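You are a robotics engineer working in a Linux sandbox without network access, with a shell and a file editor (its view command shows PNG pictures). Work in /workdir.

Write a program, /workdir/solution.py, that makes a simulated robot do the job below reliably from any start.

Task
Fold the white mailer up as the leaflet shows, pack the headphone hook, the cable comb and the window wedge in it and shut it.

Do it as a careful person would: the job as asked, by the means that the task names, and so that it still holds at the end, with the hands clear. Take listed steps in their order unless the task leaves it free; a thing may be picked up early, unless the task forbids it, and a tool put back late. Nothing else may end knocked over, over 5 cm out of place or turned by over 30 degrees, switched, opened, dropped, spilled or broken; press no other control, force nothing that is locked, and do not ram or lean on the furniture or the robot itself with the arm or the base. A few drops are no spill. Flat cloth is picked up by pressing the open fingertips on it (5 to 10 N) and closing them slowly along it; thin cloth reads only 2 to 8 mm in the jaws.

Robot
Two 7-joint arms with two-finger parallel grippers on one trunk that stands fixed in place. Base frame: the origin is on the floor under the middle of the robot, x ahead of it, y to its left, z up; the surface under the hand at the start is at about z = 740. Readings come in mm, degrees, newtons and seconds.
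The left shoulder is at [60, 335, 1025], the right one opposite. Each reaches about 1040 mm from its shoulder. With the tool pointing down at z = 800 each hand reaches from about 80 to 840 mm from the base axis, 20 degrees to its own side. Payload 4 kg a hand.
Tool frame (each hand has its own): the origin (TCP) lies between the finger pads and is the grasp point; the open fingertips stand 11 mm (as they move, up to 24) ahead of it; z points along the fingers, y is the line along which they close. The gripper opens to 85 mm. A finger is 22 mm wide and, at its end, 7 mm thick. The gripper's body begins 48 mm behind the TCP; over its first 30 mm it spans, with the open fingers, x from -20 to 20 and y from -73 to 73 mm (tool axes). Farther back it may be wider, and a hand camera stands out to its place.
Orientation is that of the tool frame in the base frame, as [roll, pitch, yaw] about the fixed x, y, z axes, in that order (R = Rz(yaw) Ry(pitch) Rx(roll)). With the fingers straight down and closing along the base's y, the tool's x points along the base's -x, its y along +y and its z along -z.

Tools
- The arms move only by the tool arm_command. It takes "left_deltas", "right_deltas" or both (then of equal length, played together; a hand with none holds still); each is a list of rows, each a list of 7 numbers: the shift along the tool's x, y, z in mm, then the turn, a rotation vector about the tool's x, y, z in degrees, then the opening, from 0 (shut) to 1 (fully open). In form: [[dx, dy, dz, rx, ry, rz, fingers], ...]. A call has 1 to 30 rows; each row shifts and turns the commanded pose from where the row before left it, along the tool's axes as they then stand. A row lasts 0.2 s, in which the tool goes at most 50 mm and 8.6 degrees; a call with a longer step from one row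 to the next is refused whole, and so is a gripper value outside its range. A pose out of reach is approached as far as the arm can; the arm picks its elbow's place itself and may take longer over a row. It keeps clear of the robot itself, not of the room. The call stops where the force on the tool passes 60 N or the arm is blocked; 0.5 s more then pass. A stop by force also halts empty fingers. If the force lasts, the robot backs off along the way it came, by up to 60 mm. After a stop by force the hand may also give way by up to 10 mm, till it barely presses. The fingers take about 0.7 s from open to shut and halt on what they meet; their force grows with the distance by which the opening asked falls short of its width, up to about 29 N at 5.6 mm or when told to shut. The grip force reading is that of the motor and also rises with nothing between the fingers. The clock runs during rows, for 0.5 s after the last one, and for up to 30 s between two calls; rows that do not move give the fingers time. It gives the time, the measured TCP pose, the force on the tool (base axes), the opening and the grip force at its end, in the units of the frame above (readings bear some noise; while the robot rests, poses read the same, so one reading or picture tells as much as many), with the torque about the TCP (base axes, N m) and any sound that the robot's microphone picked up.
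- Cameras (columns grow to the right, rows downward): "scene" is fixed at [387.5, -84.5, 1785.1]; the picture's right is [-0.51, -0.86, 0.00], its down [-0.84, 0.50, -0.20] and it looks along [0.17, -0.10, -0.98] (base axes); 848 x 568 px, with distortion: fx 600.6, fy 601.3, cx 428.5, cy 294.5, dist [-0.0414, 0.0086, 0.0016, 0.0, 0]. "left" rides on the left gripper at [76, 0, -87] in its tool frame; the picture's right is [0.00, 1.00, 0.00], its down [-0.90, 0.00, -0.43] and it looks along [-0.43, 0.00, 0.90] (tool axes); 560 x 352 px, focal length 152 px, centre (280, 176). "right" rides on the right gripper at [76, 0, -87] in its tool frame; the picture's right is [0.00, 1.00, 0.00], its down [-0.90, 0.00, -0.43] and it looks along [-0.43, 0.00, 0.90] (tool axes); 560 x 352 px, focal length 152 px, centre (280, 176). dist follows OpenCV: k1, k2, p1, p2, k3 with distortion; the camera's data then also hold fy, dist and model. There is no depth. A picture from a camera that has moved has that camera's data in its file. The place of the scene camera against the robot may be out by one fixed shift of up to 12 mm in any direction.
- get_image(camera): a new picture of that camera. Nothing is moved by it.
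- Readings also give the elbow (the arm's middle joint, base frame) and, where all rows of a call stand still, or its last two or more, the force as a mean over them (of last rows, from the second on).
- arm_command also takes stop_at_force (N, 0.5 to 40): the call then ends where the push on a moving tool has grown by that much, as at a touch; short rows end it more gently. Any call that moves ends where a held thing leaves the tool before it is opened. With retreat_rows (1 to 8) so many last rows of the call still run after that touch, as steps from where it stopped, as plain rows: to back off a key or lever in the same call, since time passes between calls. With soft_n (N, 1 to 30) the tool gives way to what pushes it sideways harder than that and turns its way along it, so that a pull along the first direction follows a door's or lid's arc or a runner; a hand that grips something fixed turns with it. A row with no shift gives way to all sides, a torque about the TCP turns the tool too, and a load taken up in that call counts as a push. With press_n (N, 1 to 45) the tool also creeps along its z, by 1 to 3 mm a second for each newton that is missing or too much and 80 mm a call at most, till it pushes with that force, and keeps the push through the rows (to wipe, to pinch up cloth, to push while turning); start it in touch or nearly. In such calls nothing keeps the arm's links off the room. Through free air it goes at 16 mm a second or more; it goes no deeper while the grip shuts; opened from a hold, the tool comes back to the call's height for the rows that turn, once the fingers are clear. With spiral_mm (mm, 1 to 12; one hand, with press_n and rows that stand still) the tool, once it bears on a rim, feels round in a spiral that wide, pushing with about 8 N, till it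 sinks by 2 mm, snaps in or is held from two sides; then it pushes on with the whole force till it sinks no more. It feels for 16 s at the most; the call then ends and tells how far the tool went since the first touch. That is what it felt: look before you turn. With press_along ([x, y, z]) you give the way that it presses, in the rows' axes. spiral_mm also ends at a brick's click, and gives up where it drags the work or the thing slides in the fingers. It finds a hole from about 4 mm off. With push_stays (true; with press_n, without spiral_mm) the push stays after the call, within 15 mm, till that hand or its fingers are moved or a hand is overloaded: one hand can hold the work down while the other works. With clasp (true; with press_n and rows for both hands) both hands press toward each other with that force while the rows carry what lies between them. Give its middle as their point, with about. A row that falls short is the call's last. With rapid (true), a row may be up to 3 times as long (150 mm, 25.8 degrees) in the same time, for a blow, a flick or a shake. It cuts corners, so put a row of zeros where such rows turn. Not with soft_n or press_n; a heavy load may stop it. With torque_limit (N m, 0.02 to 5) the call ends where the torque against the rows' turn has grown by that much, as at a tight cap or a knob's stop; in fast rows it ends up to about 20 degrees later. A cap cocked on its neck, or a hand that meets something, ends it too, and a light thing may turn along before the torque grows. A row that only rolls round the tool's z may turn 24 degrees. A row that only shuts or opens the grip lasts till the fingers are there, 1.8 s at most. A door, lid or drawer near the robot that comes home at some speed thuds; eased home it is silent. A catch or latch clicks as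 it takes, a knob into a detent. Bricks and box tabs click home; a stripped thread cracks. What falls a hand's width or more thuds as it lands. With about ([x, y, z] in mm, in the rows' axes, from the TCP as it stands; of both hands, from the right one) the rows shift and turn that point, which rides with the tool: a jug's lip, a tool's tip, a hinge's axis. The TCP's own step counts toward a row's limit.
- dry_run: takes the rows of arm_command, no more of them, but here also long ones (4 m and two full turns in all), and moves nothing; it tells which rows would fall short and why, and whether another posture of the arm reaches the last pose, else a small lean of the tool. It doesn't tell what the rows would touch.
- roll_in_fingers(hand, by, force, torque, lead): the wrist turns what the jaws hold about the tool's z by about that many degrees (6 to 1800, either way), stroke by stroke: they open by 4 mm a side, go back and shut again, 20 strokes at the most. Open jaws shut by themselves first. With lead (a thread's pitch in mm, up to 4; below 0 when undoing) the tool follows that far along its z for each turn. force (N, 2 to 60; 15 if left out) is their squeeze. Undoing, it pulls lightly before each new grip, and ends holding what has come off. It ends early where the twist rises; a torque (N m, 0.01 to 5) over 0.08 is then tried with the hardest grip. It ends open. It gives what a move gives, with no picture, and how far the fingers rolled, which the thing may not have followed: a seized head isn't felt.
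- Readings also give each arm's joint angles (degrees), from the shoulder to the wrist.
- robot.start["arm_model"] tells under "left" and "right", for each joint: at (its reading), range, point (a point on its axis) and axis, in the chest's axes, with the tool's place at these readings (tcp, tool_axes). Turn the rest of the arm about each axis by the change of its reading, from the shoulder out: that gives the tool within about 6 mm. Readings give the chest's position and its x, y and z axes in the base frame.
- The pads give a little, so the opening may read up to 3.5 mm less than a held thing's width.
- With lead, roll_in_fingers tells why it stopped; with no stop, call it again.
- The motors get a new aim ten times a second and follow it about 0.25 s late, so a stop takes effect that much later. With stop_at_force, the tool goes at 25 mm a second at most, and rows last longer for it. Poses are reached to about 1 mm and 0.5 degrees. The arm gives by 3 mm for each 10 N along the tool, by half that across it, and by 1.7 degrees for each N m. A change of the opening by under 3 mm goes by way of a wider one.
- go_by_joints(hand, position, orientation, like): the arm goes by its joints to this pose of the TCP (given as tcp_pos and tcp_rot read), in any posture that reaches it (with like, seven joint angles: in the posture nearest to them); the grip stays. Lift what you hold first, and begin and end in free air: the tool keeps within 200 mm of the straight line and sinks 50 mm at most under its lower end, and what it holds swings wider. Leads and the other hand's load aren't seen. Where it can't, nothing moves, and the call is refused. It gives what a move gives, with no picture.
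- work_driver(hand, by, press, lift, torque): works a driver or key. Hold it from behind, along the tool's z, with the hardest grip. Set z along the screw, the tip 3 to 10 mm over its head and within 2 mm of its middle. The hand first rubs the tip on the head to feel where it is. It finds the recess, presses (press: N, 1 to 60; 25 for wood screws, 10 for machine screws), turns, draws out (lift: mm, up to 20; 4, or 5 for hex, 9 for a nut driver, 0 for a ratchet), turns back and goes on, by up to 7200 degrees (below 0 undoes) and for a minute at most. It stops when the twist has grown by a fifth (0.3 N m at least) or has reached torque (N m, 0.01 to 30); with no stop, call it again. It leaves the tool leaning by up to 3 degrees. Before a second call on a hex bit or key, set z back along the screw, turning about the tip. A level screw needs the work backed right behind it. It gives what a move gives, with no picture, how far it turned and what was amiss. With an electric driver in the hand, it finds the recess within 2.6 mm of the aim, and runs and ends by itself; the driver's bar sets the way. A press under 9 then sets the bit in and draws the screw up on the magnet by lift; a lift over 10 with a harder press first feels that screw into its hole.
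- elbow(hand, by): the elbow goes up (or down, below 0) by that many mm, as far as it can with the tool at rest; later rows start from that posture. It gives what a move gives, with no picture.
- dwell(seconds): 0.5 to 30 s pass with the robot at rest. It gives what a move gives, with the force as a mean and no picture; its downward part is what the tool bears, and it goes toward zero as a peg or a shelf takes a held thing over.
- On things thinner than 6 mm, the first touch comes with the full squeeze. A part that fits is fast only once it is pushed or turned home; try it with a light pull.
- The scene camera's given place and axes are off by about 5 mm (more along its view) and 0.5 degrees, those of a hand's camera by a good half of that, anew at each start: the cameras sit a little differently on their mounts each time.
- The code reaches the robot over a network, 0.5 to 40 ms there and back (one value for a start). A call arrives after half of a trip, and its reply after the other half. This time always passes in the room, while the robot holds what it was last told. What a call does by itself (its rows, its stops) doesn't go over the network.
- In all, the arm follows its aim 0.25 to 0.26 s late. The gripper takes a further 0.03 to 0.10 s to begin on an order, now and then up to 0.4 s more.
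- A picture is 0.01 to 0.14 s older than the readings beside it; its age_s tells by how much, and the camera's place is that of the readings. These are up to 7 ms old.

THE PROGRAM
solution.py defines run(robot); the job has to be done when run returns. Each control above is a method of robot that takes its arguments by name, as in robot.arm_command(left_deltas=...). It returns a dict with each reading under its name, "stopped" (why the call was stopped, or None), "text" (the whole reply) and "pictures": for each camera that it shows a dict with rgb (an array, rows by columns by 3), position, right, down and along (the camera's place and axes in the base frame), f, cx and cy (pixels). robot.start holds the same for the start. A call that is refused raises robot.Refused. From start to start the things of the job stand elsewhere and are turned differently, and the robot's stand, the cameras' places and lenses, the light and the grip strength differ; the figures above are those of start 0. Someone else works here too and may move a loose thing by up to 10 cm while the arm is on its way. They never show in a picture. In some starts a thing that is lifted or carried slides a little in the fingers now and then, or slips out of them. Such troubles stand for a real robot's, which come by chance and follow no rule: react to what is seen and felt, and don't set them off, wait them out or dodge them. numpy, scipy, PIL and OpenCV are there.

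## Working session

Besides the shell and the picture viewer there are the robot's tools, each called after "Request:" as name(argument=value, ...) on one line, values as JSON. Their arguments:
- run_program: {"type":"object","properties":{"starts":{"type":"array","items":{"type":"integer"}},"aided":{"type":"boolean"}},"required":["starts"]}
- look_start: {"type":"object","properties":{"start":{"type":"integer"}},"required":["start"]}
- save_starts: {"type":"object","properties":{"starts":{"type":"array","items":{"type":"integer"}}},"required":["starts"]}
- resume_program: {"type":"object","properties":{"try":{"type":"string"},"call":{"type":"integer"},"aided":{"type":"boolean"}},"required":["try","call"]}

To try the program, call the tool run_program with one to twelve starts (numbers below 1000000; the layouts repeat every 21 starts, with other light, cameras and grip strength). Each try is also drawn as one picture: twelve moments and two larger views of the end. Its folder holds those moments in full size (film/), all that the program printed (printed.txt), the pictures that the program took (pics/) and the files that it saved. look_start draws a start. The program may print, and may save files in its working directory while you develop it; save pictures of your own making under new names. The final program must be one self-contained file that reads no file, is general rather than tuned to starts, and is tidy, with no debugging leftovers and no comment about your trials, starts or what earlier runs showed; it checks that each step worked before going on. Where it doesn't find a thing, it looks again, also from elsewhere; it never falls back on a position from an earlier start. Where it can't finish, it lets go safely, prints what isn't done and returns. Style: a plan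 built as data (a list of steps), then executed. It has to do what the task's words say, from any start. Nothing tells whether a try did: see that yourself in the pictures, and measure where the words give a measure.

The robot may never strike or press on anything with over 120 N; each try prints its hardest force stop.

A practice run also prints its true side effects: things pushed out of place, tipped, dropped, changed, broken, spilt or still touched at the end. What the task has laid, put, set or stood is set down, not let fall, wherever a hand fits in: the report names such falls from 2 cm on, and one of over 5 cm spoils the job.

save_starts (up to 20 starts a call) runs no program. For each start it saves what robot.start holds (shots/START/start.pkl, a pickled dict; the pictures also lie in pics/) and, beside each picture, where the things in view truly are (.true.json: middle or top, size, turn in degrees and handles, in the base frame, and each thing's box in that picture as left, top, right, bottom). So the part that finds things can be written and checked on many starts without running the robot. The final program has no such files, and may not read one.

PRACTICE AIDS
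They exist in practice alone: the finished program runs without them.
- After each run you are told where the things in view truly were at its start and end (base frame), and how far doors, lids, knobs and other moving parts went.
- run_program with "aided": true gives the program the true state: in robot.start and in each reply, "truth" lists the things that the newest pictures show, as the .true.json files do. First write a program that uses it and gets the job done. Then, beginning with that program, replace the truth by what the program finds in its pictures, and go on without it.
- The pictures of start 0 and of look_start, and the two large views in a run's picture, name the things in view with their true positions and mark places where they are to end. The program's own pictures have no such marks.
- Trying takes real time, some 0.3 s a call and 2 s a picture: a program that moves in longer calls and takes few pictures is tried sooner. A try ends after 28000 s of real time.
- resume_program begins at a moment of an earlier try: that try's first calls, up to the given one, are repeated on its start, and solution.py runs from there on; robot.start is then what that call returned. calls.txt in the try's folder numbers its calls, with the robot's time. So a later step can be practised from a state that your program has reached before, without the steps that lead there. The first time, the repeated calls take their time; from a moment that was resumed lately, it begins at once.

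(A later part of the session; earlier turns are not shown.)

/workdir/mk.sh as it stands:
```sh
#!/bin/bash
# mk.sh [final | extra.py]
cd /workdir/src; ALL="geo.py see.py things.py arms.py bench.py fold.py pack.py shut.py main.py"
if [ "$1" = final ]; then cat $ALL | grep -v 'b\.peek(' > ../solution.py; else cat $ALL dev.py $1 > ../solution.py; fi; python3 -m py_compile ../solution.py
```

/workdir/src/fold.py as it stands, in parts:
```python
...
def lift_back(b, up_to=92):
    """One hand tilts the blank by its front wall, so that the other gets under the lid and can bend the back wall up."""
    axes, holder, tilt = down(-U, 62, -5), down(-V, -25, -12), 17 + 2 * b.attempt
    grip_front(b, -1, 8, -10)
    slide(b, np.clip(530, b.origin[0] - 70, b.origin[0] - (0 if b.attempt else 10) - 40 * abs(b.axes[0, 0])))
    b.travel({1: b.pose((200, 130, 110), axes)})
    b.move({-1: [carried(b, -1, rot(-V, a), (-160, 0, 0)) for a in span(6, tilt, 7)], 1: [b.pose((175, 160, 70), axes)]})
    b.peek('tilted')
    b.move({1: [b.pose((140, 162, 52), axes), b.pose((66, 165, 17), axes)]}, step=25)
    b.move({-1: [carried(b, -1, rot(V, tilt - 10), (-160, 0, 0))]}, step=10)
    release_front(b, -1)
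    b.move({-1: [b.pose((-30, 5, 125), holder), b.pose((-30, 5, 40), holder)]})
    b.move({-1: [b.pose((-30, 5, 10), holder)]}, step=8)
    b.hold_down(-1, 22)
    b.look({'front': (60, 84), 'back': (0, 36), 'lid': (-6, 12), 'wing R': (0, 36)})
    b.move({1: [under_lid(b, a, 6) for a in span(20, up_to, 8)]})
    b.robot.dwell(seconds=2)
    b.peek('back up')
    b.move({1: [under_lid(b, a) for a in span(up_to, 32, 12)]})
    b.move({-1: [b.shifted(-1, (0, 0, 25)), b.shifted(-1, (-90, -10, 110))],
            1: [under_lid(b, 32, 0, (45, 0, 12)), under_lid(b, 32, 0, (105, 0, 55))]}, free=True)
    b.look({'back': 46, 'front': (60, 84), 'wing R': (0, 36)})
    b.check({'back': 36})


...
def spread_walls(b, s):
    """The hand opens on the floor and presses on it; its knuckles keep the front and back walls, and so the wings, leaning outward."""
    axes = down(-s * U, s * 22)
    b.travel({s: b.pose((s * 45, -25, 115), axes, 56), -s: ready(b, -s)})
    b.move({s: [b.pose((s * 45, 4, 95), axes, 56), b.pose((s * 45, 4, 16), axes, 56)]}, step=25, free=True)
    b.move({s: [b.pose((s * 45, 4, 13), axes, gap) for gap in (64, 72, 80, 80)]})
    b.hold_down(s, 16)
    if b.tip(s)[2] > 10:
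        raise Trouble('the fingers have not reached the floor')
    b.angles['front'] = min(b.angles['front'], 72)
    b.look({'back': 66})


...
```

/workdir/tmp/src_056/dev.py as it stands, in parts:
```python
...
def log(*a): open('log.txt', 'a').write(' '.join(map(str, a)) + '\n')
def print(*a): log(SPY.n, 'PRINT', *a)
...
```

Request:
run_program(starts=[212,213,221,222], aided=true)

```text
start 212: the program ran to its end; ended at 297 s after 217 calls; force stops 0; side effects: none; picture: runs/061_start212/film.png
truly, at the start (base frame, mm): white mailer middle [507.0, -36.0, 741.0], turned -88.0 degrees; headphone hook middle [770.0, -282.0, 748.0], turned 11.0 degrees; white mailer inside top [511.0, -36.0, 743.0], turned -88.0 degrees; cable comb middle [653.0, 182.0, 748.0], turned 59.0 degrees; window wedge middle [686.0, -258.0, 748.0], turned -109.0 degrees; white mailer left inner wall middle [500.0, 158.0, 741.0], turned to 0.0 degrees (shut 90.0, open 0.0); white mailer left wall top middle [501.0, 124.0, 741.0], turned to 0.0 degrees (shut 90.0, open 0.0); white mailer right inner wall middle [513.0, -230.0, 741.0], turned to 0.0 degrees (shut 90.0, open 0.0); white mailer left outer wall middle [502.0, 89.0, 741.0], turned to -0.0 degrees (shut 90.0, open 0.0); white mailer right wall top middle [512.0, -196.0, 741.0], turned to 0.0 degrees (shut 90.0, open 0.0); white mailer left back ear middle [589.0, 82.0, 741.0], turned to 0.0 degrees (shut 90.0, open 0.0); white mailer right outer wall middle [511.0, -161.0, 741.0], turned to -0.0 degrees (shut 90.0, open 0.0); white mailer left front ear middle [416.0, 76.0, 741.0], turned to -0.0 degrees (shut 90.0, open 0.0); white mailer right front ear middle [424.0, -154.0, 741.0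], turned to -0.0 degrees (shut 90.0, open 0.0); white mailer right back ear middle [597.0, -148.0, 741.0], turned to 0.0 degrees (shut 90.0, open 0.0); white mailer left lid wing middle [678.0, 75.0, 741.0], turned to 0.0 degrees (shut 90.0, open 0.0)
truly, at the end (base frame, mm): white mailer middle [561.0, -7.0, 741.0], turned -92.0 degrees; headphone hook middle [690.0, -390.0, 748.0], turned 90.0 degrees; white mailer inside top [565.0, -7.0, 743.0], turned -92.0 degrees; cable comb middle [679.0, 391.0, 748.0], turned 0.0 degrees; window wedge middle [571.0, -384.0, 748.0], turned 8.0 degrees; white mailer left front ear middle [518.0, 83.0, 779.0], turned to 92.2 degrees (shut 90.0, open 0.0); white mailer right front ear middle [514.0, -96.0, 779.0], turned to 89.8 degrees (shut 90.0, open 0.0); white mailer left inner wall middle [566.0, 187.0, 742.0], turned to 1.0 degrees (shut 90.0, open 0.0); white mailer right inner wall middle [555.0, -201.0, 742.0], turned to 0.0 degrees (shut 90.0, open 0.0); white mailer left wall top middle [565.0, 153.0, 742.0], turned to -1.1 degrees (shut 90.0, open 0.0); white mailer right wall top middle [556.0, -167.0, 742.0], turned to 0.0 degrees (shut 90.0, open 0.0); white mailer left outer wall middle [564.0, 118.0, 742.0], turned to 0.1 degrees (shut 90.0, open 0.0); white mailer right outer wall middle [557.0, -132.0, 742.0], turned to 0.1 degrees (shut 90.0, open 0.0); white mailer right lid wing middle [660.0, -115.0, 851.0], turned to 12.1 degrees (shut 90.0, open 0.0); white mailer left lid wing middle [669.0, 95.0, 849.0], turned to 0.9 degrees (shut 90.0, open 0.0); white mailer left back ear middle [610.0, 83.0, 779.0], turned to 86.5 degrees (shut 90.0, open 0.0)
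truly, parts that move: white mailer left inner wall turns from 90 (shut) to 0 (open) degrees: 0 at the start, 0 to 1.3 on the way, 1 at the end; white mailer left wall top turns from 90 (shut) to 0 (open) degrees: 0 at the start, -1.2 to 7.2 on the way, -1.1 at the end; white mailer right inner wall turns from 90 (shut) to 0 (open) degrees: 0 at the start, 0 to 0 on the way, 0 at the end; white mailer left outer wall turns from 90 (shut) to 0 (open) degrees: -0 at the start, -0 to 2.6 on the way, 0.1 at the end; white mailer right wall top turns from 90 (shut) to 0 (open) degrees: 0 at the start, 0 to 0 on the way, 0 at the end; white mailer left back ear turns from 90 (shut) to 0 (open) degrees: 0 at the start, -30.4 to 155.6 on the way, 86.5 at the end; white mailer right outer wall turns from 90 (shut) to 0 (open) degrees: -0 at the start, -0.2 to 0.2 on the way, 0.1 at the end; white mailer left front ear turns from 90 (shut) to 0 (open) degrees: -0 at the start, -3.1 to 165 on the way, 92.2 at the end

start 213: the program ran to its end; ended at 284 s after 203 calls; force stops 0; side effects: none; picture: runs/061_start213/film.png
truly, at the start (base frame, mm): white mailer middle [442.0, -50.0, 741.0], turned -81.0 degrees; headphone hook middle [517.0, -354.0, 748.0], turned -140.0 degrees; white mailer inside top [446.0, -49.0, 743.0], turned -81.0 degrees; cable comb middle [777.0, 229.0, 748.0], turned 151.0 degrees; window wedge middle [733.0, -222.0, 748.0], turned -152.0 degrees; white mailer left outer wall middle [424.0, 74.0, 741.0], turned to -0.0 degrees (shut 90.0, open 0.0); white mailer left wall top middle [418.0, 108.0, 741.0], turned to 0.0 degrees (shut 90.0, open 0.0); white mailer left back ear middle [511.0, 77.0, 741.0], turned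 to 0.0 degrees (shut 90.0, open 0.0); white mailer left inner wall middle [413.0, 142.0, 741.0], turned to 0.0 degrees (shut 90.0, open 0.0); white mailer right inner wall middle [472.0, -242.0, 741.0], turned to 0.0 degrees (shut 90.0, open 0.0); white mailer left front ear middle [339.0, 51.0, 741.0], turned to -0.0 degrees (shut 90.0, open 0.0); white mailer right wall top middle [467.0, -208.0, 741.0], turned to 0.0 degrees (shut 90.0, open 0.0); white mailer left lid wing middle [599.0, 80.0, 741.0], turned to 0.0 degrees (shut 90.0, open 0.0); white mailer back wall middle [530.0, -37.0, 741.0], turned to -0.0 degrees (shut 90.0, open 0.0); white mailer right outer wall middle [461.0, -174.0, 741.0], turned to -0.0 degrees (shut 90.0, open 0.0); white mailer right front ear middle [374.0, -177.0, 741.0], turned to -0.0 degrees (shut 90.0, open 0.0)
truly, at the end (base frame, mm): white mailer middle [563.0, -5.0, 741.0], turned -91.0 degrees; headphone hook middle [517.0, -354.0, 748.0], turned -140.0 degrees; white mailer inside top [567.0, -5.0, 743.0], turned -91.0 degrees; cable comb middle [687.0, 390.0, 748.0], turned -180.0 degrees; window wedge middle [670.0, -398.0, 748.0], turned -169.0 degrees; white mailer left front ear middle [519.0, 85.0, 779.0], turned to 91.9 degrees (shut 90.0, open 0.0); white mailer right front ear middle [516.0, -95.0, 779.0], turned to 87.3 degrees (shut 90.0, open 0.0); white mailer left inner wall middle [566.0, 189.0, 742.0], turned to 1.0 degrees (shut 90.0, open 0.0); white mailer right inner wall middle [560.0, -199.0, 742.0], turned to 0.0 degrees (shut 90.0, open 0.0); white mailer left wall top middle [566.0, 155.0, 742.0], turned to -1.2 degrees (shut 90.0, open 0.0); white mailer right wall top middle [561.0, -165.0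, 742.0], turned to -0.0 degrees (shut 90.0, open 0.0); white mailer right lid wing middle [659.0, -111.0, 853.0], turned to 10.9 degrees (shut 90.0, open 0.0); white mailer left outer wall middle [565.0, 120.0, 742.0], turned to 0.4 degrees (shut 90.0, open 0.0); white mailer left lid wing middle [666.0, 99.0, 851.0], turned to 0.7 degrees (shut 90.0, open 0.0); white mailer right outer wall middle [561.0, -130.0, 742.0], turned to 0.3 degrees (shut 90.0, open 0.0); white mailer left back ear middle [610.0, 86.0, 779.0], turned to 87.1 degrees (shut 90.0, open 0.0)
truly, parts that move: white mailer left outer wall turns from 90 (shut) to 0 (open) degrees: -0 at the start, -0.1 to 2.6 on the way, 0.4 at the end; white mailer left wall top turns from 90 (shut) to 0 (open) degrees: 0 at the start, -1.3 to 7.5 on the way, -1.2 at the end; white mailer left back ear turns from 90 (shut) to 0 (open) degrees: 0 at the start, -40.7 to 156 on the way, 87.1 at the end; white mailer left inner wall turns from 90 (shut) to 0 (open) degrees: 0 at the start, 0 to 1.4 on the way, 1 at the end; white mailer right inner wall turns from 90 (shut) to 0 (open) degrees: 0 at the start, 0 to 0 on the way, 0 at the end; white mailer left front ear turns from 90 (shut) to 0 (open) degrees: -0 at the start, -5.9 to 164.1 on the way, 91.9 at the end; white mailer right wall top turns from 90 (shut) to 0 (open) degrees: 0 at the start, 0 to 0 on the way, -0 at the end; white mailer left lid wing turns from 90 (shut) to 0 (open) degrees: 0 at the start, 0 to 1.1 on the way, 0.7 at the end

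start 221: the program ran to its end; ended at 275 s after 203 calls; force stops 0; side effects: none; picture: runs/061_start221/film.png
truly, at the start (base frame, mm): white mailer middle [584.0, -64.0, 741.0], turned -64.0 degrees; headphone hook middle [798.0, -350.0, 748.0], turned 21.0 degrees; white mailer inside top [587.0, -62.0, 743.0], turned -64.0 degrees; cable comb middle [782.0, 189.0, 748.0], turned -16.0 degrees; window wedge middle [802.0, -248.0, 748.0], turned 69.0 degrees; white mailer left wall top middle [513.0, 79.0, 741.0], turned to 0.0 degrees (shut 90.0, open 0.0); white mailer left inner wall middle [497.0, 110.0, 741.0], turned to 0.0 degrees (shut 90.0, open 0.0); white mailer left outer wall middle [528.0, 48.0, 741.0], turned to -0.0 degrees (shut 90.0, open 0.0); white mailer left back ear middle [610.0, 78.0, 741.0], turned to 0.0 degrees (shut 90.0, open 0.0); white mailer left front ear middle [455.0, 1.0, 741.0], turned to -0.0 degrees (shut 90.0, open 0.0); white mailer left lid wing middle [693.0, 108.0, 741.0], turned to 0.0 degrees (shut 90.0, open 0.0); white mailer back wall middle [663.0, -25.0, 741.0], turned to -0.0 degrees (shut 90.0, open 0.0); white mailer front wall middle [505.0, -103.0, 741.0], turned to 0.0 degrees (shut 90.0, open 0.0); white mailer right front ear middle [557.0, -205.0, 741.0], turned to -0.0 degrees (shut 90.0, open 0.0); white mailer lid middle [740.0, 14.0, 741.0], turned to -0.0 degrees (shut 90.0, open 0.0); white mailer right wall top middle [655.0, -207.0, 741.0], turned to 0.0 degrees (shut 90.0, open 0.0)
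truly, at the end (base frame, mm): white mailer middle [563.0, -2.0, 741.0], turned -91.0 degrees; headphone hook middle [798.0, -350.0, 748.0], turned 21.0 degrees; white mailer inside top [567.0, -2.0, 743.0], turned -91.0 degrees; cable comb middle [681.0, 389.0, 748.0], turned 0.0 degrees; window wedge middle [695.0, -383.0, 748.0], turned 10.0 degrees; white mailer right front ear middle [516.0, -92.0, 779.0], turned to 88.8 degrees (shut 90.0, open 0.0); white mailer left front ear middle [520.0, 88.0, 779.0], turned to 91.9 degrees (shut 90.0, open 0.0); white mailer right inner wall middle [558.0, -196.0, 742.0], turned to -0.0 degrees (shut 90.0, open 0.0); white mailer left inner wall middle [568.0, 192.0, 742.0], turned to 1.1 degrees (shut 90.0, open 0.0); white mailer right wall top middle [559.0, -162.0, 742.0], turned to 0.1 degrees (shut 90.0, open 0.0); white mailer left wall top middle [567.0, 158.0, 742.0], turned to -1.2 degrees (shut 90.0, open 0.0); white mailer right outer wall middle [560.0, -127.0, 742.0], turned to 0.0 degrees (shut 90.0, open 0.0); white mailer left outer wall middle [566.0, 123.0, 742.0], turned to 0.1 degrees (shut 90.0, open 0.0); white mailer right lid wing middle [661.0, -110.0, 852.0], turned to 10.5 degrees (shut 90.0, open 0.0); white mailer left lid wing middle [670.0, 100.0, 850.0], turned to -0.3 degrees (shut 90.0, open 0.0); white mailer right back ear middle [607.0, -94.0, 779.0], turned to 87.9 degrees (shut 90.0, open 0.0)
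truly, parts that move: white mailer left wall top turns from 90 (shut) to 0 (open) degrees: 0 at the start, -1.2 to 1.1 on the way, -1.2 at the end; white mailer left inner wall turns from 90 (shut) to 0 (open) degrees: 0 at the start, 0 to 1.4 on the way, 1.1 at the end; white mailer left outer wall turns from 90 (shut) to 0 (open) degrees: -0 at the start, -0 to 2.6 on the way, 0.1 at the end; white mailer left back ear turns from 90 (shut) to 0 (open) degrees: 0 at the start, -35.4 to 157.7 on the way, 89.6 at the end; white mailer left front ear turns from 90 (shut) to 0 (open) degrees: -0 at the start, -1.6 to 161.3 on the way, 91.9 at the end; white mailer left lid wing turns from 90 (shut) to 0 (open) degrees: 0 at the start, -0.4 to 0.1 on the way, -0.3 at the end; white mailer back wall turns from 90 (shut) to 0 (open) degrees: -0 at the start, -0.1 to 150.1 on the way, 66.1 at the end; white mailer front wall turns from 90 (shut) to 0 (open) degrees: 0 at the start, 0 to 135.2 on the way, 67 at the end

start 222: the program ran to its end; ended at 314 s after 218 calls; force stops 0; side effects: none; picture: runs/061_start222/film.png
truly, at the start (base frame, mm): white mailer middle [428.0, -5.0, 741.0], turned -81.0 degrees; headphone hook middle [621.0, -182.0, 748.0], turned 178.0 degrees; white mailer inside top [432.0, -4.0, 743.0], turned -81.0 degrees; cable comb middle [664.0, 193.0, 748.0], turned -92.0 degrees; window wedge middle [427.0, -323.0, 748.0], turned 177.0 degrees; white mailer right inner wall middle [457.0, -197.0, 741.0], turned to 0.0 degrees (shut 90.0, open 0.0); white mailer right wall top middle [452.0, -163.0, 741.0], turned to 0.0 degrees (shut 90.0, open 0.0); white mailer left outer wall middle [409.0, 118.0, 741.0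], turned to -0.0 degrees (shut 90.0, open 0.0); white mailer left back ear middle [496.0, 122.0, 741.0], turned to 0.0 degrees (shut 90.0, open 0.0); white mailer right outer wall middle [447.0, -129.0, 741.0], turned to -0.0 degrees (shut 90.0, open 0.0); white mailer left wall top middle [404.0, 153.0, 741.0], turned to 0.0 degrees (shut 90.0, open 0.0); white mailer right back ear middle [531.0, -106.0, 741.0], turned to 0.0 degrees (shut 90.0, open 0.0); white mailer left inner wall middle [399.0, 187.0, 741.0], turned to 0.0 degrees (shut 90.0, open 0.0); white mailer back wall middle [515.0, 8.0, 741.0], turned to -0.0 degrees (shut 90.0, open 0.0); white mailer left front ear middle [325.0, 96.0, 741.0], turned to -0.0 degrees (shut 90.0, open 0.0); white mailer left lid wing middle [585.0, 125.0, 741.0], turned to 0.0 degrees (shut 90.0, open 0.0)
truly, at the end (base frame, mm): white mailer middle [563.0, 2.0, 741.0], turned -91.0 degrees; headphone hook middle [625.0, -389.0, 748.0], turned -180.0 degrees; white mailer inside top [567.0, 2.0, 743.0], turned -91.0 degrees; cable comb middle [679.0, 391.0, 748.0], turned -180.0 degrees; white mailer left front ear middle [521.0, 92.0, 779.0], turned to 90.5 degrees (shut 90.0, open 0.0); white mailer right front ear middle [517.0, -86.0, 779.0], turned to 91.7 degrees (shut 90.0, open 0.0); white mailer left inner wall middle [567.0, 196.0, 742.0], turned to 1.0 degrees (shut 90.0, open 0.0); white mailer right inner wall middle [559.0, -192.0, 742.0], turned to -0.0 degrees (shut 90.0, open 0.0); white mailer left wall top middle [567.0, 162.0, 742.0], turned to -1.1 degrees (shut 90.0, open 0.0); white mailer right wall top middle [560.0, -158.0, 742.0], turned to -0.0 degrees (shut 90.0, open 0.0); white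 mailer left outer wall middle [566.0, 127.0, 742.0], turned to 0.1 degrees (shut 90.0, open 0.0); white mailer right outer wall middle [560.0, -123.0, 742.0], turned to 0.1 degrees (shut 90.0, open 0.0); white mailer right lid wing middle [662.0, -105.0, 851.0], turned to 10.9 degrees (shut 90.0, open 0.0); white mailer left lid wing middle [670.0, 105.0, 850.0], turned to 0.9 degrees (shut 90.0, open 0.0); white mailer left back ear middle [611.0, 92.0, 779.0], turned to 86.5 degrees (shut 90.0, open 0.0); white mailer right back ear middle [607.0, -89.0, 779.0], turned to 89.3 degrees (shut 90.0, open 0.0)
truly, parts that move: white mailer right inner wall turns from 90 (shut) to 0 (open) degrees: 0 at the start, 0 to 0 on the way, -0 at the end; white mailer right wall top turns from 90 (shut) to 0 (open) degrees: 0 at the start, 0 to 0 on the way, -0 at the end; white mailer left outer wall turns from 90 (shut) to 0 (open) degrees: -0 at the start, -0 to 2.6 on the way, 0.1 at the end; white mailer left back ear turns from 90 (shut) to 0 (open) degrees: 0 at the start, -36.4 to 154.7 on the way, 86.5 at the end; white mailer right outer wall turns from 90 (shut) to 0 (open) degrees: -0 at the start, -0.1 to 0.2 on the way, 0.1 at the end; white mailer left wall top turns from 90 (shut) to 0 (open) degrees: 0 at the start, -1.3 to 7.4 on the way, -1.1 at the end; white mailer right back ear turns from 90 (shut) to 0 (open) degrees: 0 at the start, -36.4 to 159.7 on the way, 89.3 at the end; white mailer left inner wall turns from 90 (shut) to 0 (open) degrees: 0 at the start, 0 to 1.5 on the way, 1 at the end
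```

```bash
cd /workdir; for r in runs/061_*; do echo $r; grep -E "PRINT|DRY|Error|DONE|FAILED|spread_walls|LOOK fold_ears" $r/log.txt | sed -E 's/e\[[^]]*\]//g' | cut -c1-190; done
```

```text
runs/061_start212
168 spread_walls t=210 |+ [215.4 -74.9 169.7]  F[0. 0. 0.] g0 |- [-44.8 -24.7 114.8]  F[-0.6 -0.3 -0.4] g56
169 spread_walls t=212 |- [-45.7 4.5 17.4]  F[ 0.3 -0.1 0.4] g56
170 spread_walls t=213 |- [-45.2 3.4 13. ]  F[ 0.2 0.6 -0.1] g81
171 spread_walls t=215 |- [-45.1 4.3 6.3]  F[-1.3 -2.8 15.6] g82
174 LOOK spread_walls F=69 B=70 wR=12? | [558.9  -7.3 -91.6] q0.73 err[-1.1 -0.3  0.4] z741 tilt0 (387s)
191 LOOK fold_ears F=64 B=69? feR=90 beR=89 wR=12 | [559.2  -7.2 -91.3] q0.75 err[-0.8 -0.2 -0.3] z741 tilt0 (444s)
193 spread_walls t=255 |+ [ 45.7 -25.1 116.1]  F[ 0. -1.1 -0.1] g57 |- [-214.6 -74.1 169.6]  F[ 0.4 -0.3 -0.2] g0
194 spread_walls t=258 |+ [44.4 3.5 17.1]  F[ 0.5 0.1 -0.5] g57
195 spread_walls t=259 |+ [44.9 3.1 13.6]  F[0.5 0.4 0.2] g81
196 spread_walls t=261 |+ [44.5 4.7 6.4]  F[ 2.8 -2.8 15.4] g83
199 LOOK spread_walls F=64 B=66 wR=12 | [560.1  -6.8 -91.5] q0.69 err[0.1 0.2 0.5] z741 tilt0 (462s)
216 LOOK fold_ears F=66 B=66? wR=11 feL=93 beL=86 | [560.5  -6.9 -91.6] q0.72 err[-0.5  0.1  0.4] z741 tilt0 (517s)
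217 DONE
runs/061_start213
40 DRY left hand would fall short: row 1 (row 1: joint 7 at its end (1 is at the shoulder); short by 4.0 mm and 1.0 degrees; an
153 spread_walls t=198 |+ [214.2 -75.5 170.3]  F[ 0. 1.5 -0.2] g0 |- [-45.3 -25.1 114.5]  F[ 0.2 -0.7 -1.3] g56
154 spread_walls t=199 |- [-45.3 4.5 15.3]  F[ 0.3 -0.1 -0.6] g56
155 spread_walls t=201 |- [-45.1 3.7 13.9]  F[-1.1 0.6 -0.5] g80
156 spread_walls t=202 |- [-44.8 4.6 6.2]  F[-0.8 -2.4 15.5] g83
159 LOOK spread_walls F=72/66 B=73 wR=11? | [559.7  -3.6 -91.6] q0.67 err[-0.3 -0.6  0.4] z741 tilt0 (344s)
176 LOOK fold_ears F=63 B=73? feR=87 beR=88 wR=10 | [559.2  -3.  -91.8] q0.78 err[-0.8  1.   0.2] z741 tilt0 (400s)
179 spread_walls t=243 |+ [ 45.1 -25.1 116.1]  F[-0.6 0.3 -0.8] g56 |- [-215. -74.2 170.7]  F[ 0.7 -0.5 0.1] g0
180 spread_walls t=245 |+ [45.9 3.7 16.3]  F[-0.1 -1. 0.2] g56
181 spread_walls t=246 |+ [45.4 4.5 13.7]  F[-0.6 -0.2 -0.2] g80
182 spread_walls t=248 |+ [45.1 4.7 6.1]  F[ 2.5 -3.7 17.4] g83
185 LOOK spread_walls F=63 B=71 wR=10 | [562.7  -4.4 -90.7] q0.75 err[-0.3  0.6  0.3] z741 tilt0 (418s)
202 LOOK fold_ears F=64 B=68? wR=11 feL=93 beL=87 | [563.   -4.7 -90.8] q0.72 err[-0.   0.3  0.2] z741 tilt0 (471s)
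203 DONE
runs/061_start221
31 DRY right hand would fall short: row 6, 7 (row 6: joint 7 at its end (1 is at the shoulder); short by 5.0 mm and 4.0 degrees
67 DRY right hand would fall short: row 8 (row 8: joint 7 at its end (1 is at the shoulder); short by 56.0 mm and 0.0 degrees; 
154 spread_walls t=190 |+ [213.4 -75.5 170.8]  F[-1.1 -0.2 -0.1] g0 |- [-43.7 -25.1 114.8]  F[-0.3 -0.2 -0.2] g56
155 spread_walls t=192 |- [-45.6 4.5 16.6]  F[-0.5 0.2 0.5] g56
156 spread_walls t=193 |- [-45.5 4.7 13.9]  F[-0.4 -0.2 0.7] g80
157 spread_walls t=195 |- [-45.6 5.4 6.1]  F[-2.7 -3. 14.4] g83
160 LOOK spread_walls F=68 B=71 wR=10? | [559.5  -1.6 -92. ] q0.75 err[-0.5 -0.6  0. ] z741 tilt0 (333s)
177 LOOK fold_ears F=64 B=71? feR=90 beR=87 wR=11 | [560.2  -1.8 -91.9] q0.77 err[0.2 0.2 0.1] z741 tilt0 (388s)
179 spread_walls t=233 |+ [ 44. -25. 115.]  F[0.3 0.8 0.4] g56 |- [-215.7 -74.6 170. ]  F[ 1.1 -0.1 -0.7] g0
180 spread_walls t=235 |+ [45.7 4.1 17.8]  F[ 0.6 -0.8 -1. ] g56
181 spread_walls t=236 |+ [45.8 3.6 13.2]  F[ 0.3 0.7 -0.8] g80
182 spread_walls t=238 |+ [45.6 4.9 6.2]  F[ 1.9 -2. 16.4] g83
185 LOOK spread_walls F=64 B=68 wR=11 | [562.7  -2.2 -91.4] q0.70 err[-0.3 -0.2 -0.4] z741 tilt0 (402s)
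202 LOOK fold_ears F=66 B=67? wR=10 feL=93 beL=90 | [563.   -2.2 -91.6] q0.75 err[ 0.  -0.2 -0.6] z741 tilt0 (456s)
203 DONE
runs/061_start222
169 spread_walls t=225 |+ [214.1 -74.9 169.4]  F[0.3 0. 0. ] g0 |- [-43.5 -22.7 117. ]  F[ 0.2 -0.2 -0.2] g56
170 spread_walls t=228 |- [-43.9 3.6 18.8]  F[ 0.2 -0.7 -0.1] g56
171 spread_walls t=229 |- [-45.2 3. 12.4]  F[-0.8 -0.1 0.3] g80
172 spread_walls t=231 |- [-45. 5.1 6.1]  F[-2.8 -3.4 17.7] g82
175 LOOK spread_walls F=70 B=71 wR=11? | [560.    2.2 -91.3] q0.73 err[-1.   0.2 -0.3] z741 tilt0 (377s)
192 LOOK fold_ears F=67 B=71? feR=95 beR=90 wR=11 | [560.6   2.3 -91.2] q0.65 err[-0.4  0.3 -0.2] z741 tilt0 (433s)
194 spread_walls t=271 |+ [ 45.3 -23.1 112.2]  F[ 0.5 1. -0.5] g56 |- [-215. -74.6 170.1]  F[ 0.1 -0.3 0.2] g0
195 spread_walls t=272 |+ [43.8 2.5 17.2]  F[ 0.3 -0.2 1. ] g56
196 spread_walls t=274 |+ [43. 4.2 14.6]  F[-0.5 0.2 0.3] g80
197 spread_walls t=276 |+ [42.8 5.4 6.4]  F[ 0.6 -2.9 16.8] g83
200 LOOK spread_walls F=67 B=67 wR=11 | [562.5   2.1 -91.2] q0.68 err[-0.5  0.1 -0.2] z741 tilt0 (449s)
217 LOOK fold_ears F=68 B=67? wR=11 feL=92 beL=87 | [562.9   2.  -91.4] q0.65 err[-0.1  0.  -0.4] z741 tilt0 (500s)
218 DONE
```

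```bash
cd /workdir; sed -i "s/b.angles\['front'\] = min(b.angles\['front'\], 72)/b.angles['front'] = min(b.angles['front'], 69)/; s/'front': (60, 84)/'front': (54, 84)/g" src/fold.py
cat > tmp/outl.py <<'E'
import sys,glob,re,numpy as np,collections
np.set_printoptions(precision=0,suppress=True)
D=collections.defaultdict(list); only=sys.argv[1].split(',')
for r in sorted(sum((glob.glob(f'/workdir/runs/{n}_*') for n in sys.argv[1].split(',')+sys.argv[2:]),[])):
    step=None
    for l in open(r+'/log.txt'):
        w=l.split()
        if len(w)<2: continue
        if w[1]=='STEP': step=' '.join(w[2:]); cnt=collections.Counter(); continue
        if w[1] in('LOOK','PEEK','FIND','DRY','CAL','DONE'): continue
        if w[1]=='PRINT': step=None
        if not step or step.startswith(('find','get','pack','turn')) or w[1] in ('stand_back','slide','lift_elbow'): continue
        cnt[w[1]]+=1
        for m in re.finditer(r'\|([+-]) \[([^]]*)\] e\[[^]]*\] F\[([^]]*)\] g(\d+)',l):
            tip=np.array(m[2].split(),float); F=np.array(m[3].split(),float)
            if 'front wall' in step: tip[0]=abs(tip[0]); F[0]=abs(F[0]); h='x' if tip[1]>-10 and tip[2]<60 else 'y'
            else: h=m[1]
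            D[step,w[1],cnt[w[1]],h].append((r[-12:],w[0],np.r_[tip,F,float(m[4])]))
for k,v in D.items():
    if len(v)<6: continue
    A=np.array([x[2] for x in v]); med=np.median(A,0)
    out=[x for x in v if np.linalg.norm((x[2]-med)[3:6])>6 and x[0].split('_')[0][-3:] in [o[-len(x[0].split('_')[0]):] for o in only]]
    if out: print(k[0][:22],*k[1:],f'n={len(v)}',med,'::',*[f'{x[0]}#{x[1]}{x[2]}' for x in out[:3]],f'+{len(out)-3}' if len(out)>3 else '')
E
python3 tmp/outl.py 052,053,061 | sed 's/\. / /g; s/\.\]/]/g; s/  */ /g; s/_start/_/g' | cut -c1-260
```

```text
fold the right ears in spread_walls 2 - n=20 [-45 4 16 0 -0 0 80] :: /052_28#195[-44 2 23 -1 -2 12 82] /052_33#175[-45 2 23 -1 -3 12 83] 053_118#169[-44 3 24 -1 -3 12 82] 
fold the right ears in spread_walls 3 - n=20 [-45 5 6 -2 -3 16 82] :: /052_28#196[-45 3 15 -1 -1 0 83] 053_118#170[-45 4 11 -0 0 -0 83] 061_212#170[-45 3 13 0 1 -0 81] +3
fold the left ears in spread_walls 3 + n=20 [45 5 6 2 -3 16 82] :: 061_212#195[45 3 14 0 0 0 81] 061_213#181[45 4 14 -1 -0 -0 80] 061_221#181[46 4 13 0 1 -1 80] +1
raise the right wall a close_side 1 - n=16 [-41 -57 26 -0 -0 8 3] :: /052_28#291[-42 -57 25 2 -1 -1 3] 053_102#259[-42 -57 26 -0 0 0 3] 053_109#259[-41 -56 26 0 -0 0 3] 
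raise the right wall a latch_side 8 + n=16 [ 90 42 12 5 -10 40 10] :: /052_32#302[89 42 11 0 -8 34 30] /052_33#301[89 41 10 3 -9 34 30] 053_110#309[89 42 10 4 -9 32 30] +2
raise the right wall a latch_side 9 + n=16 [ 90 42 12 4 -10 39 30] :: /052_28#323[ 90 42 11 5 -13 45 10] /052_32#303[92 33 21 -0 0 -1 30] /052_33#302[93 32 22 -0 -1 1 30] +5
raise the right wall a latch_side 10 + n=11 [93 34 20 1 -1 1 30] :: /052_28#324[ 88 41 11 5 -12 43 30] 053_102#286[ 88 42 10 6 -12 42 30] 053_103#285[ 88 43 10 5 -10 41 30] +2
roll the left wall in latch_side 1 - n=16 [-81 2 12 0 -0 2 29] :: /052_32#328[-80 3 15 -1 -1 8 30] 053_104#309[-80 3 16 -1 -2 9 30] 
roll the left wall in latch_side 2 - n=16 [-86 3 13 1 0 3 20] :: 053_104#310[-86 4 16 -1 1 8 19] 
roll the left wall in latch_side 5 - n=16 [-90 41 13 -0 -0 2 10] :: /052_28#356[-90 43 17 0 -3 8 10] /052_32#334[-91 42 17 -1 -3 10 10] 053_104#313[-90 42 19 -4 -4 12 10] 
roll the left wall in latch_side 6 - n=16 [-90 42 13 -3 -7 24 10] :: 053_109#314[-90 41 16 -1 -2 8 10] 053_118#314[-91 41 19 -2 -3 12 10] 
roll the left wall in latch_side 7 - n=16 [-90 43 12 -4 -9 34 10] :: 053_109#315[-89 41 16 -3 -6 26 10] 053_118#315[-91 42 19 -2 -5 24 10] 
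roll the left wall in latch_side 8 - n=16 [-89 41 11 -3 -9 31 30] :: /052_28#359[-89 41 11 -2 -11 25 31] /052_32#337[-89 41 11 -1 -8 25 30] 053_104#316[-89 40 11 -4 -9 24 30] 
roll the left wall in latch_side 9 - n=16 [-93 32 21 0 0 0 30] :: 053_109#317[-87 39 11 -4 -8 28 30] 053_118#317[-90 39 11 -2 -8 23 30] 
fold the tuck flap press_wall 3 - n=16 [-86 -5 68 -3 -4 22 0] :: 053_103#401[-89 -5 42 0 -0 0 0] 
fold the tuck flap press_wall 4 - n=16 [-87 -5 68 -0 1 21 0] :: 053_103#402[-89 -5 30 -0 0 0 0] 
```

```bash
cd /workdir; ./mk.sh; rm -rf tmp/src_062; cp -r src tmp/src_062
```

```text
(no output)
```

Request:
run_program(starts=[295,297,298,299,302,303,304,307,311,312,313,314])

```text
start 295: the program ran to its end; ended at 657 s after 479 calls; force stops 0; side effects: none; picture: runs/062_start295/film.png
truly, at the start (base frame, mm): white mailer middle [551.0, 77.0, 741.0], turned -78.0 degrees; headphone hook middle [447.0, -199.0, 748.0], turned 17.0 degrees; white mailer inside top [555.0, 78.0, 743.0], turned -78.0 degrees; cable comb middle [655.0, 297.0, 748.0], turned -34.0 degrees; window wedge middle [651.0, -187.0, 748.0], turned 119.0 degrees; white mailer left wall top middle [518.0, 234.0, 741.0], turned to 0.0 degrees (shut 90.0, open 0.0); white mailer left outer wall middle [525.0, 200.0, 741.0], turned to -0.0 degrees (shut 90.0, open 0.0); white mailer left inner wall middle [511.0, 267.0, 741.0], turned to 0.0 degrees (shut 90.0, open 0.0); white mailer left front ear middle [443.0, 172.0, 741.0], turned to -0.0 degrees (shut 90.0, open 0.0); white mailer right front ear middle [491.0, -53.0, 741.0], turned to -0.0 degrees (shut 90.0, open 0.0); white mailer left back ear middle [612.0, 208.0, 741.0], turned to 0.0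 degrees (shut 90.0, open 0.0); white mailer right inner wall middle [592.0, -112.0, 741.0], turned to 0.0 degrees (shut 90.0, open 0.0); white mailer front wall middle [466.0, 59.0, 741.0], turned to 0.0 degrees (shut 90.0, open 0.0); white mailer right wall top middle [585.0, -79.0, 741.0], turned to 0.0 degrees (shut 90.0, open 0.0); white mailer right outer wall middle [578.0, -45.0, 741.0], turned to -0.0 degrees (shut 90.0, open 0.0); white mailer back wall middle [638.0, 96.0, 741.0], turned to -0.0 degrees (shut 90.0, open 0.0)
truly, at the end (base frame, mm): white mailer middle [562.0, 23.0, 741.0], turned -88.0 degrees; white mailer right wall top middle [565.0, -67.0, 805.0], turned to 80.6 degrees (shut 90.0, open 0.0); white mailer left wall top middle [558.0, 113.0, 805.0], turned to 89.2 degrees (shut 90.0, open 0.0); white mailer right outer wall middle [565.0, -71.0, 773.0], turned to 89.6 degrees (shut 90.0, open 0.0); white mailer left outer wall middle [558.0, 116.0, 773.0], turned to 89.6 degrees (shut 90.0, open 0.0); white mailer right lid wing middle [564.0, -57.0, 781.0], turned to 95.6 degrees (shut 90.0, open 0.0); white mailer right inner wall middle [565.0, -63.0, 775.0], turned to 98.7 degrees (shut 90.0, open 0.0); white mailer left lid wing middle [559.0, 103.0, 781.0], turned to 95.7 degrees (shut 90.0, open 0.0); white mailer left inner wall middle [559.0, 109.0, 774.0], turned to 90.1 degrees (shut 90.0, open 0.0); white mailer lid middle [562.0, 23.0, 804.0], turned to 89.1 degrees (shut 90.0, open 0.0); white mailer tuck flap middle [508.0, 21.0, 776.0], turned to 90.6 degrees (shut 90.0, open 0.0); white mailer front wall middle [505.0, 21.0, 773.0], turned to 89.1 degrees (shut 90.0, open 0.0); white mailer back wall middle [617.0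, 25.0, 773.0], turned to 91.2 degrees (shut 90.0, open 0.0)
truly, parts that move: white mailer left wall top turns from 90 (shut) to 0 (open) degrees: 0 at the start, -1.2 to 89.7 on the way, 89.2 at the end; white mailer left outer wall turns from 90 (shut) to 0 (open) degrees: -0 at the start, -0 to 90.4 on the way, 89.6 at the end; white mailer left inner wall turns from 90 (shut) to 0 (open) degrees: 0 at the start, 0 to 109.3 on the way, 90.1 at the end; white mailer left front ear turns from 90 (shut) to 0 (open) degrees: -0 at the start, -4.1 to 162.8 on the way, 89.5 at the end; white mailer right front ear turns from 90 (shut) to 0 (open) degrees: -0 at the start, -4.1 to 161.3 on the way, 89.5 at the end; white mailer left back ear turns from 90 (shut) to 0 (open) degrees: 0 at the start, -31.6 to 156.6 on the way, 89.5 at the end; white mailer right inner wall turns from 90 (shut) to 0 (open) degrees: 0 at the start, 0 to 120.7 on the way, 98.7 at the end; white mailer front wall turns from 90 (shut) to 0 (open) degrees: 0 at the start, 0 to 136.8 on the way, 89.1 at the end

start 297: the program ran to its end; ended at 653 s after 460 calls; force stops 0; side effects: none; picture: runs/062_start297/film.png
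truly, at the start (base frame, mm): white mailer middle [442.0, -50.0, 741.0], turned -81.0 degrees; headphone hook middle [517.0, -354.0, 748.0], turned -140.0 degrees; white mailer inside top [446.0, -49.0, 743.0], turned -81.0 degrees; cable comb middle [777.0, 229.0, 748.0], turned 151.0 degrees; window wedge middle [733.0, -222.0, 748.0], turned -152.0 degrees; white mailer left wall top middle [418.0, 108.0, 741.0], turned to 0.0 degrees (shut 90.0, open 0.0); white mailer left inner wall middle [413.0, 142.0, 741.0], turned to 0.0 degrees (shut 90.0, open 0.0); white mailer left outer wall middle [424.0, 74.0, 741.0], turned to -0.0 degrees (shut 90.0, open 0.0); white mailer left back ear middle [511.0, 77.0, 741.0], turned to 0.0 degrees (shut 90.0, open 0.0); white mailer right inner wall middle [472.0, -242.0, 741.0], turned to 0.0 degrees (shut 90.0, open 0.0); white mailer right wall top middle [467.0, -208.0, 741.0], turned to 0.0 degrees (shut 90.0, open 0.0); white mailer left front ear middle [339.0, 51.0, 741.0], turned to -0.0 degrees (shut 90.0, open 0.0); white mailer right outer wall middle [461.0, -174.0, 741.0], turned to -0.0 degrees (shut 90.0, open 0.0); white mailer left lid wing middle [599.0, 80.0, 741.0], turned to 0.0 degrees (shut 90.0, open 0.0); white mailer right back ear middle [545.0, -151.0, 741.0], turned to 0.0 degrees (shut 90.0, open 0.0); white mailer right front ear middle [374.0, -177.0, 741.0], turned to -0.0 degrees (shut 90.0, open 0.0)
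truly, at the end (base frame, mm): white mailer middle [573.0, 0.0, 741.0], turned -89.0 degrees; white mailer right wall top middle [574.0, -90.0, 805.0], turned to 89.4 degrees (shut 90.0, open 0.0); white mailer left wall top middle [571.0, 90.0, 804.0], turned to 92.8 degrees (shut 90.0, open 0.0); white mailer left front ear middle [538.0, 90.0, 773.0], turned to 89.5 degrees (shut 90.0, open 0.0); white mailer right outer wall middle [574.0, -93.0, 773.0], turned to 89.5 degrees (shut 90.0, open 0.0); white mailer left outer wall middle [571.0, 94.0, 773.0], turned to 89.6 degrees (shut 90.0, open 0.0); white mailer right inner wall middle [574.0, -86.0, 774.0], turned to 90.0 degrees (shut 90.0, open 0.0); white mailer right lid wing middle [576.0, -79.0, 780.0], turned to 96.8 degrees (shut 90.0, open 0.0); white mailer left inner wall middle [571.0, 86.0, 773.0], turned to 86.5 degrees (shut 90.0, open 0.0); white mailer lid middle [574.0, 0.0, 803.0], turned to 91.3 degrees (shut 90.0, open 0.0); white mailer tuck flap middle [519.0, -1.0, 774.0], turned to 88.0 degrees (shut 90.0, open 0.0); white mailer front wall middle [514.0, -1.0, 773.0], turned to 86.0 degrees (shut 90.0, open 0.0); white mailer back wall middle [629.0, 1.0, 773.0], turned to 89.9 degrees (shut 90.0, open 0.0)
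truly, parts that move: white mailer left wall top turns from 90 (shut) to 0 (open) degrees: 0 at the start, -1.2 to 99.3 on the way, 92.8 at the end; white mailer left inner wall turns from 90 (shut) to 0 (open) degrees: 0 at the start, 0 to 109.4 on the way, 86.5 at the end; white mailer left outer wall turns from 90 (shut) to 0 (open) degrees: -0 at the start, -0 to 90.4 on the way, 89.6 at the end; white mailer left back ear turns from 90 (shut) to 0 (open) degrees: 0 at the start, -37.1 to 155.7 on the way, 89.5 at the end; white mailer right inner wall turns from 90 (shut) to 0 (open) degrees: 0 at the start, 0 to 122.1 on the way, 90 at the end; white mailer right wall top turns from 90 (shut) to 0 (open) degrees: 0 at the start, 0 to 91.4 on the way, 89.4 at the end; white mailer left front ear turns from 90 (shut) to 0 (open) degrees: -0 at the start, -6.4 to 164.5 on the way, 89.5 at the end; white mailer right outer wall turns from 90 (shut) to 0 (open) degrees: -0 at the start, -0.1 to 90.4 on the way, 89.5 at the end

start 298: the program ran to its end; ended at 675 s after 477 calls; force stops 0; side effects: none; picture: runs/062_start298/film.png
truly, at the start (base frame, mm): white mailer middle [561.0, 2.0, 741.0], turned -64.0 degrees; headphone hook middle [889.0, -206.0, 748.0], turned -48.0 degrees; white mailer inside top [564.0, 3.0, 743.0], turned -64.0 degrees; cable comb middle [631.0, 307.0, 748.0], turned 136.0 degrees; window wedge middle [693.0, -263.0, 748.0], turned -112.0 degrees; white mailer left wall top middle [491.0, 146.0, 741.0], turned to 0.0 degrees (shut 90.0, open 0.0); white mailer left outer wall middle [506.0, 114.0, 741.0], turned to -0.0 degrees (shut 90.0, open 0.0); white mailer left inner wall middle [477.0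, 177.0, 741.0], turned to 0.0 degrees (shut 90.0, open 0.0); white mailer left back ear middle [589.0, 143.0, 741.0], turned to 0.0 degrees (shut 90.0, open 0.0); white mailer right front ear middle [532.0, -140.0, 741.0], turned to -0.0 degrees (shut 90.0, open 0.0); white mailer left front ear middle [433.0, 68.0, 741.0], turned to -0.0 degrees (shut 90.0, open 0.0); white mailer left lid wing middle [673.0, 172.0, 741.0], turned to 0.0 degrees (shut 90.0, open 0.0); white mailer back wall middle [640.0, 40.0, 741.0], turned to -0.0 degrees (shut 90.0, open 0.0); white mailer right inner wall middle [645.0, -173.0, 741.0], turned to 0.0 degrees (shut 90.0, open 0.0); white mailer right wall top middle [630.0, -142.0, 741.0], turned to 0.0 degrees (shut 90.0, open 0.0); white mailer right outer wall middle [615.0, -111.0, 741.0], turned to -0.0 degrees (shut 90.0, open 0.0)
truly, at the end (base frame, mm): white mailer middle [570.0, 20.0, 741.0], turned -87.0 degrees; white mailer right wall top middle [575.0, -70.0, 805.0], turned to 88.6 degrees (shut 90.0, open 0.0); white mailer left wall top middle [566.0, 110.0, 804.0], turned to 92.9 degrees (shut 90.0, open 0.0); white mailer left front ear middle [533.0, 108.0, 772.0], turned to 89.5 degrees (shut 90.0, open 0.0); white mailer right outer wall middle [575.0, -74.0, 773.0], turned to 89.6 degrees (shut 90.0, open 0.0); white mailer left outer wall middle [566.0, 113.0, 773.0], turned to 89.6 degrees (shut 90.0, open 0.0); white mailer right lid wing middle [576.0, -59.0, 781.0], turned to 98.3 degrees (shut 90.0, open 0.0); white mailer left lid wing middle [568.0, 99.0, 781.0], turned to 97.4 degrees (shut 90.0, open 0.0); white mailer left inner wall middle [566.0, 106.0, 773.0], turned to 86.5 degrees (shut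 90.0, open 0.0); white mailer lid middle [572.0, 20.0, 804.0], turned to 90.9 degrees (shut 90.0, open 0.0); white mailer tuck flap middle [517.0, 17.0, 775.0], turned to 88.5 degrees (shut 90.0, open 0.0); white mailer front wall middle [513.0, 17.0, 773.0], turned to 88.0 degrees (shut 90.0, open 0.0); white mailer back wall middle [627.0, 23.0, 773.0], turned to 89.9 degrees (shut 90.0, open 0.0)
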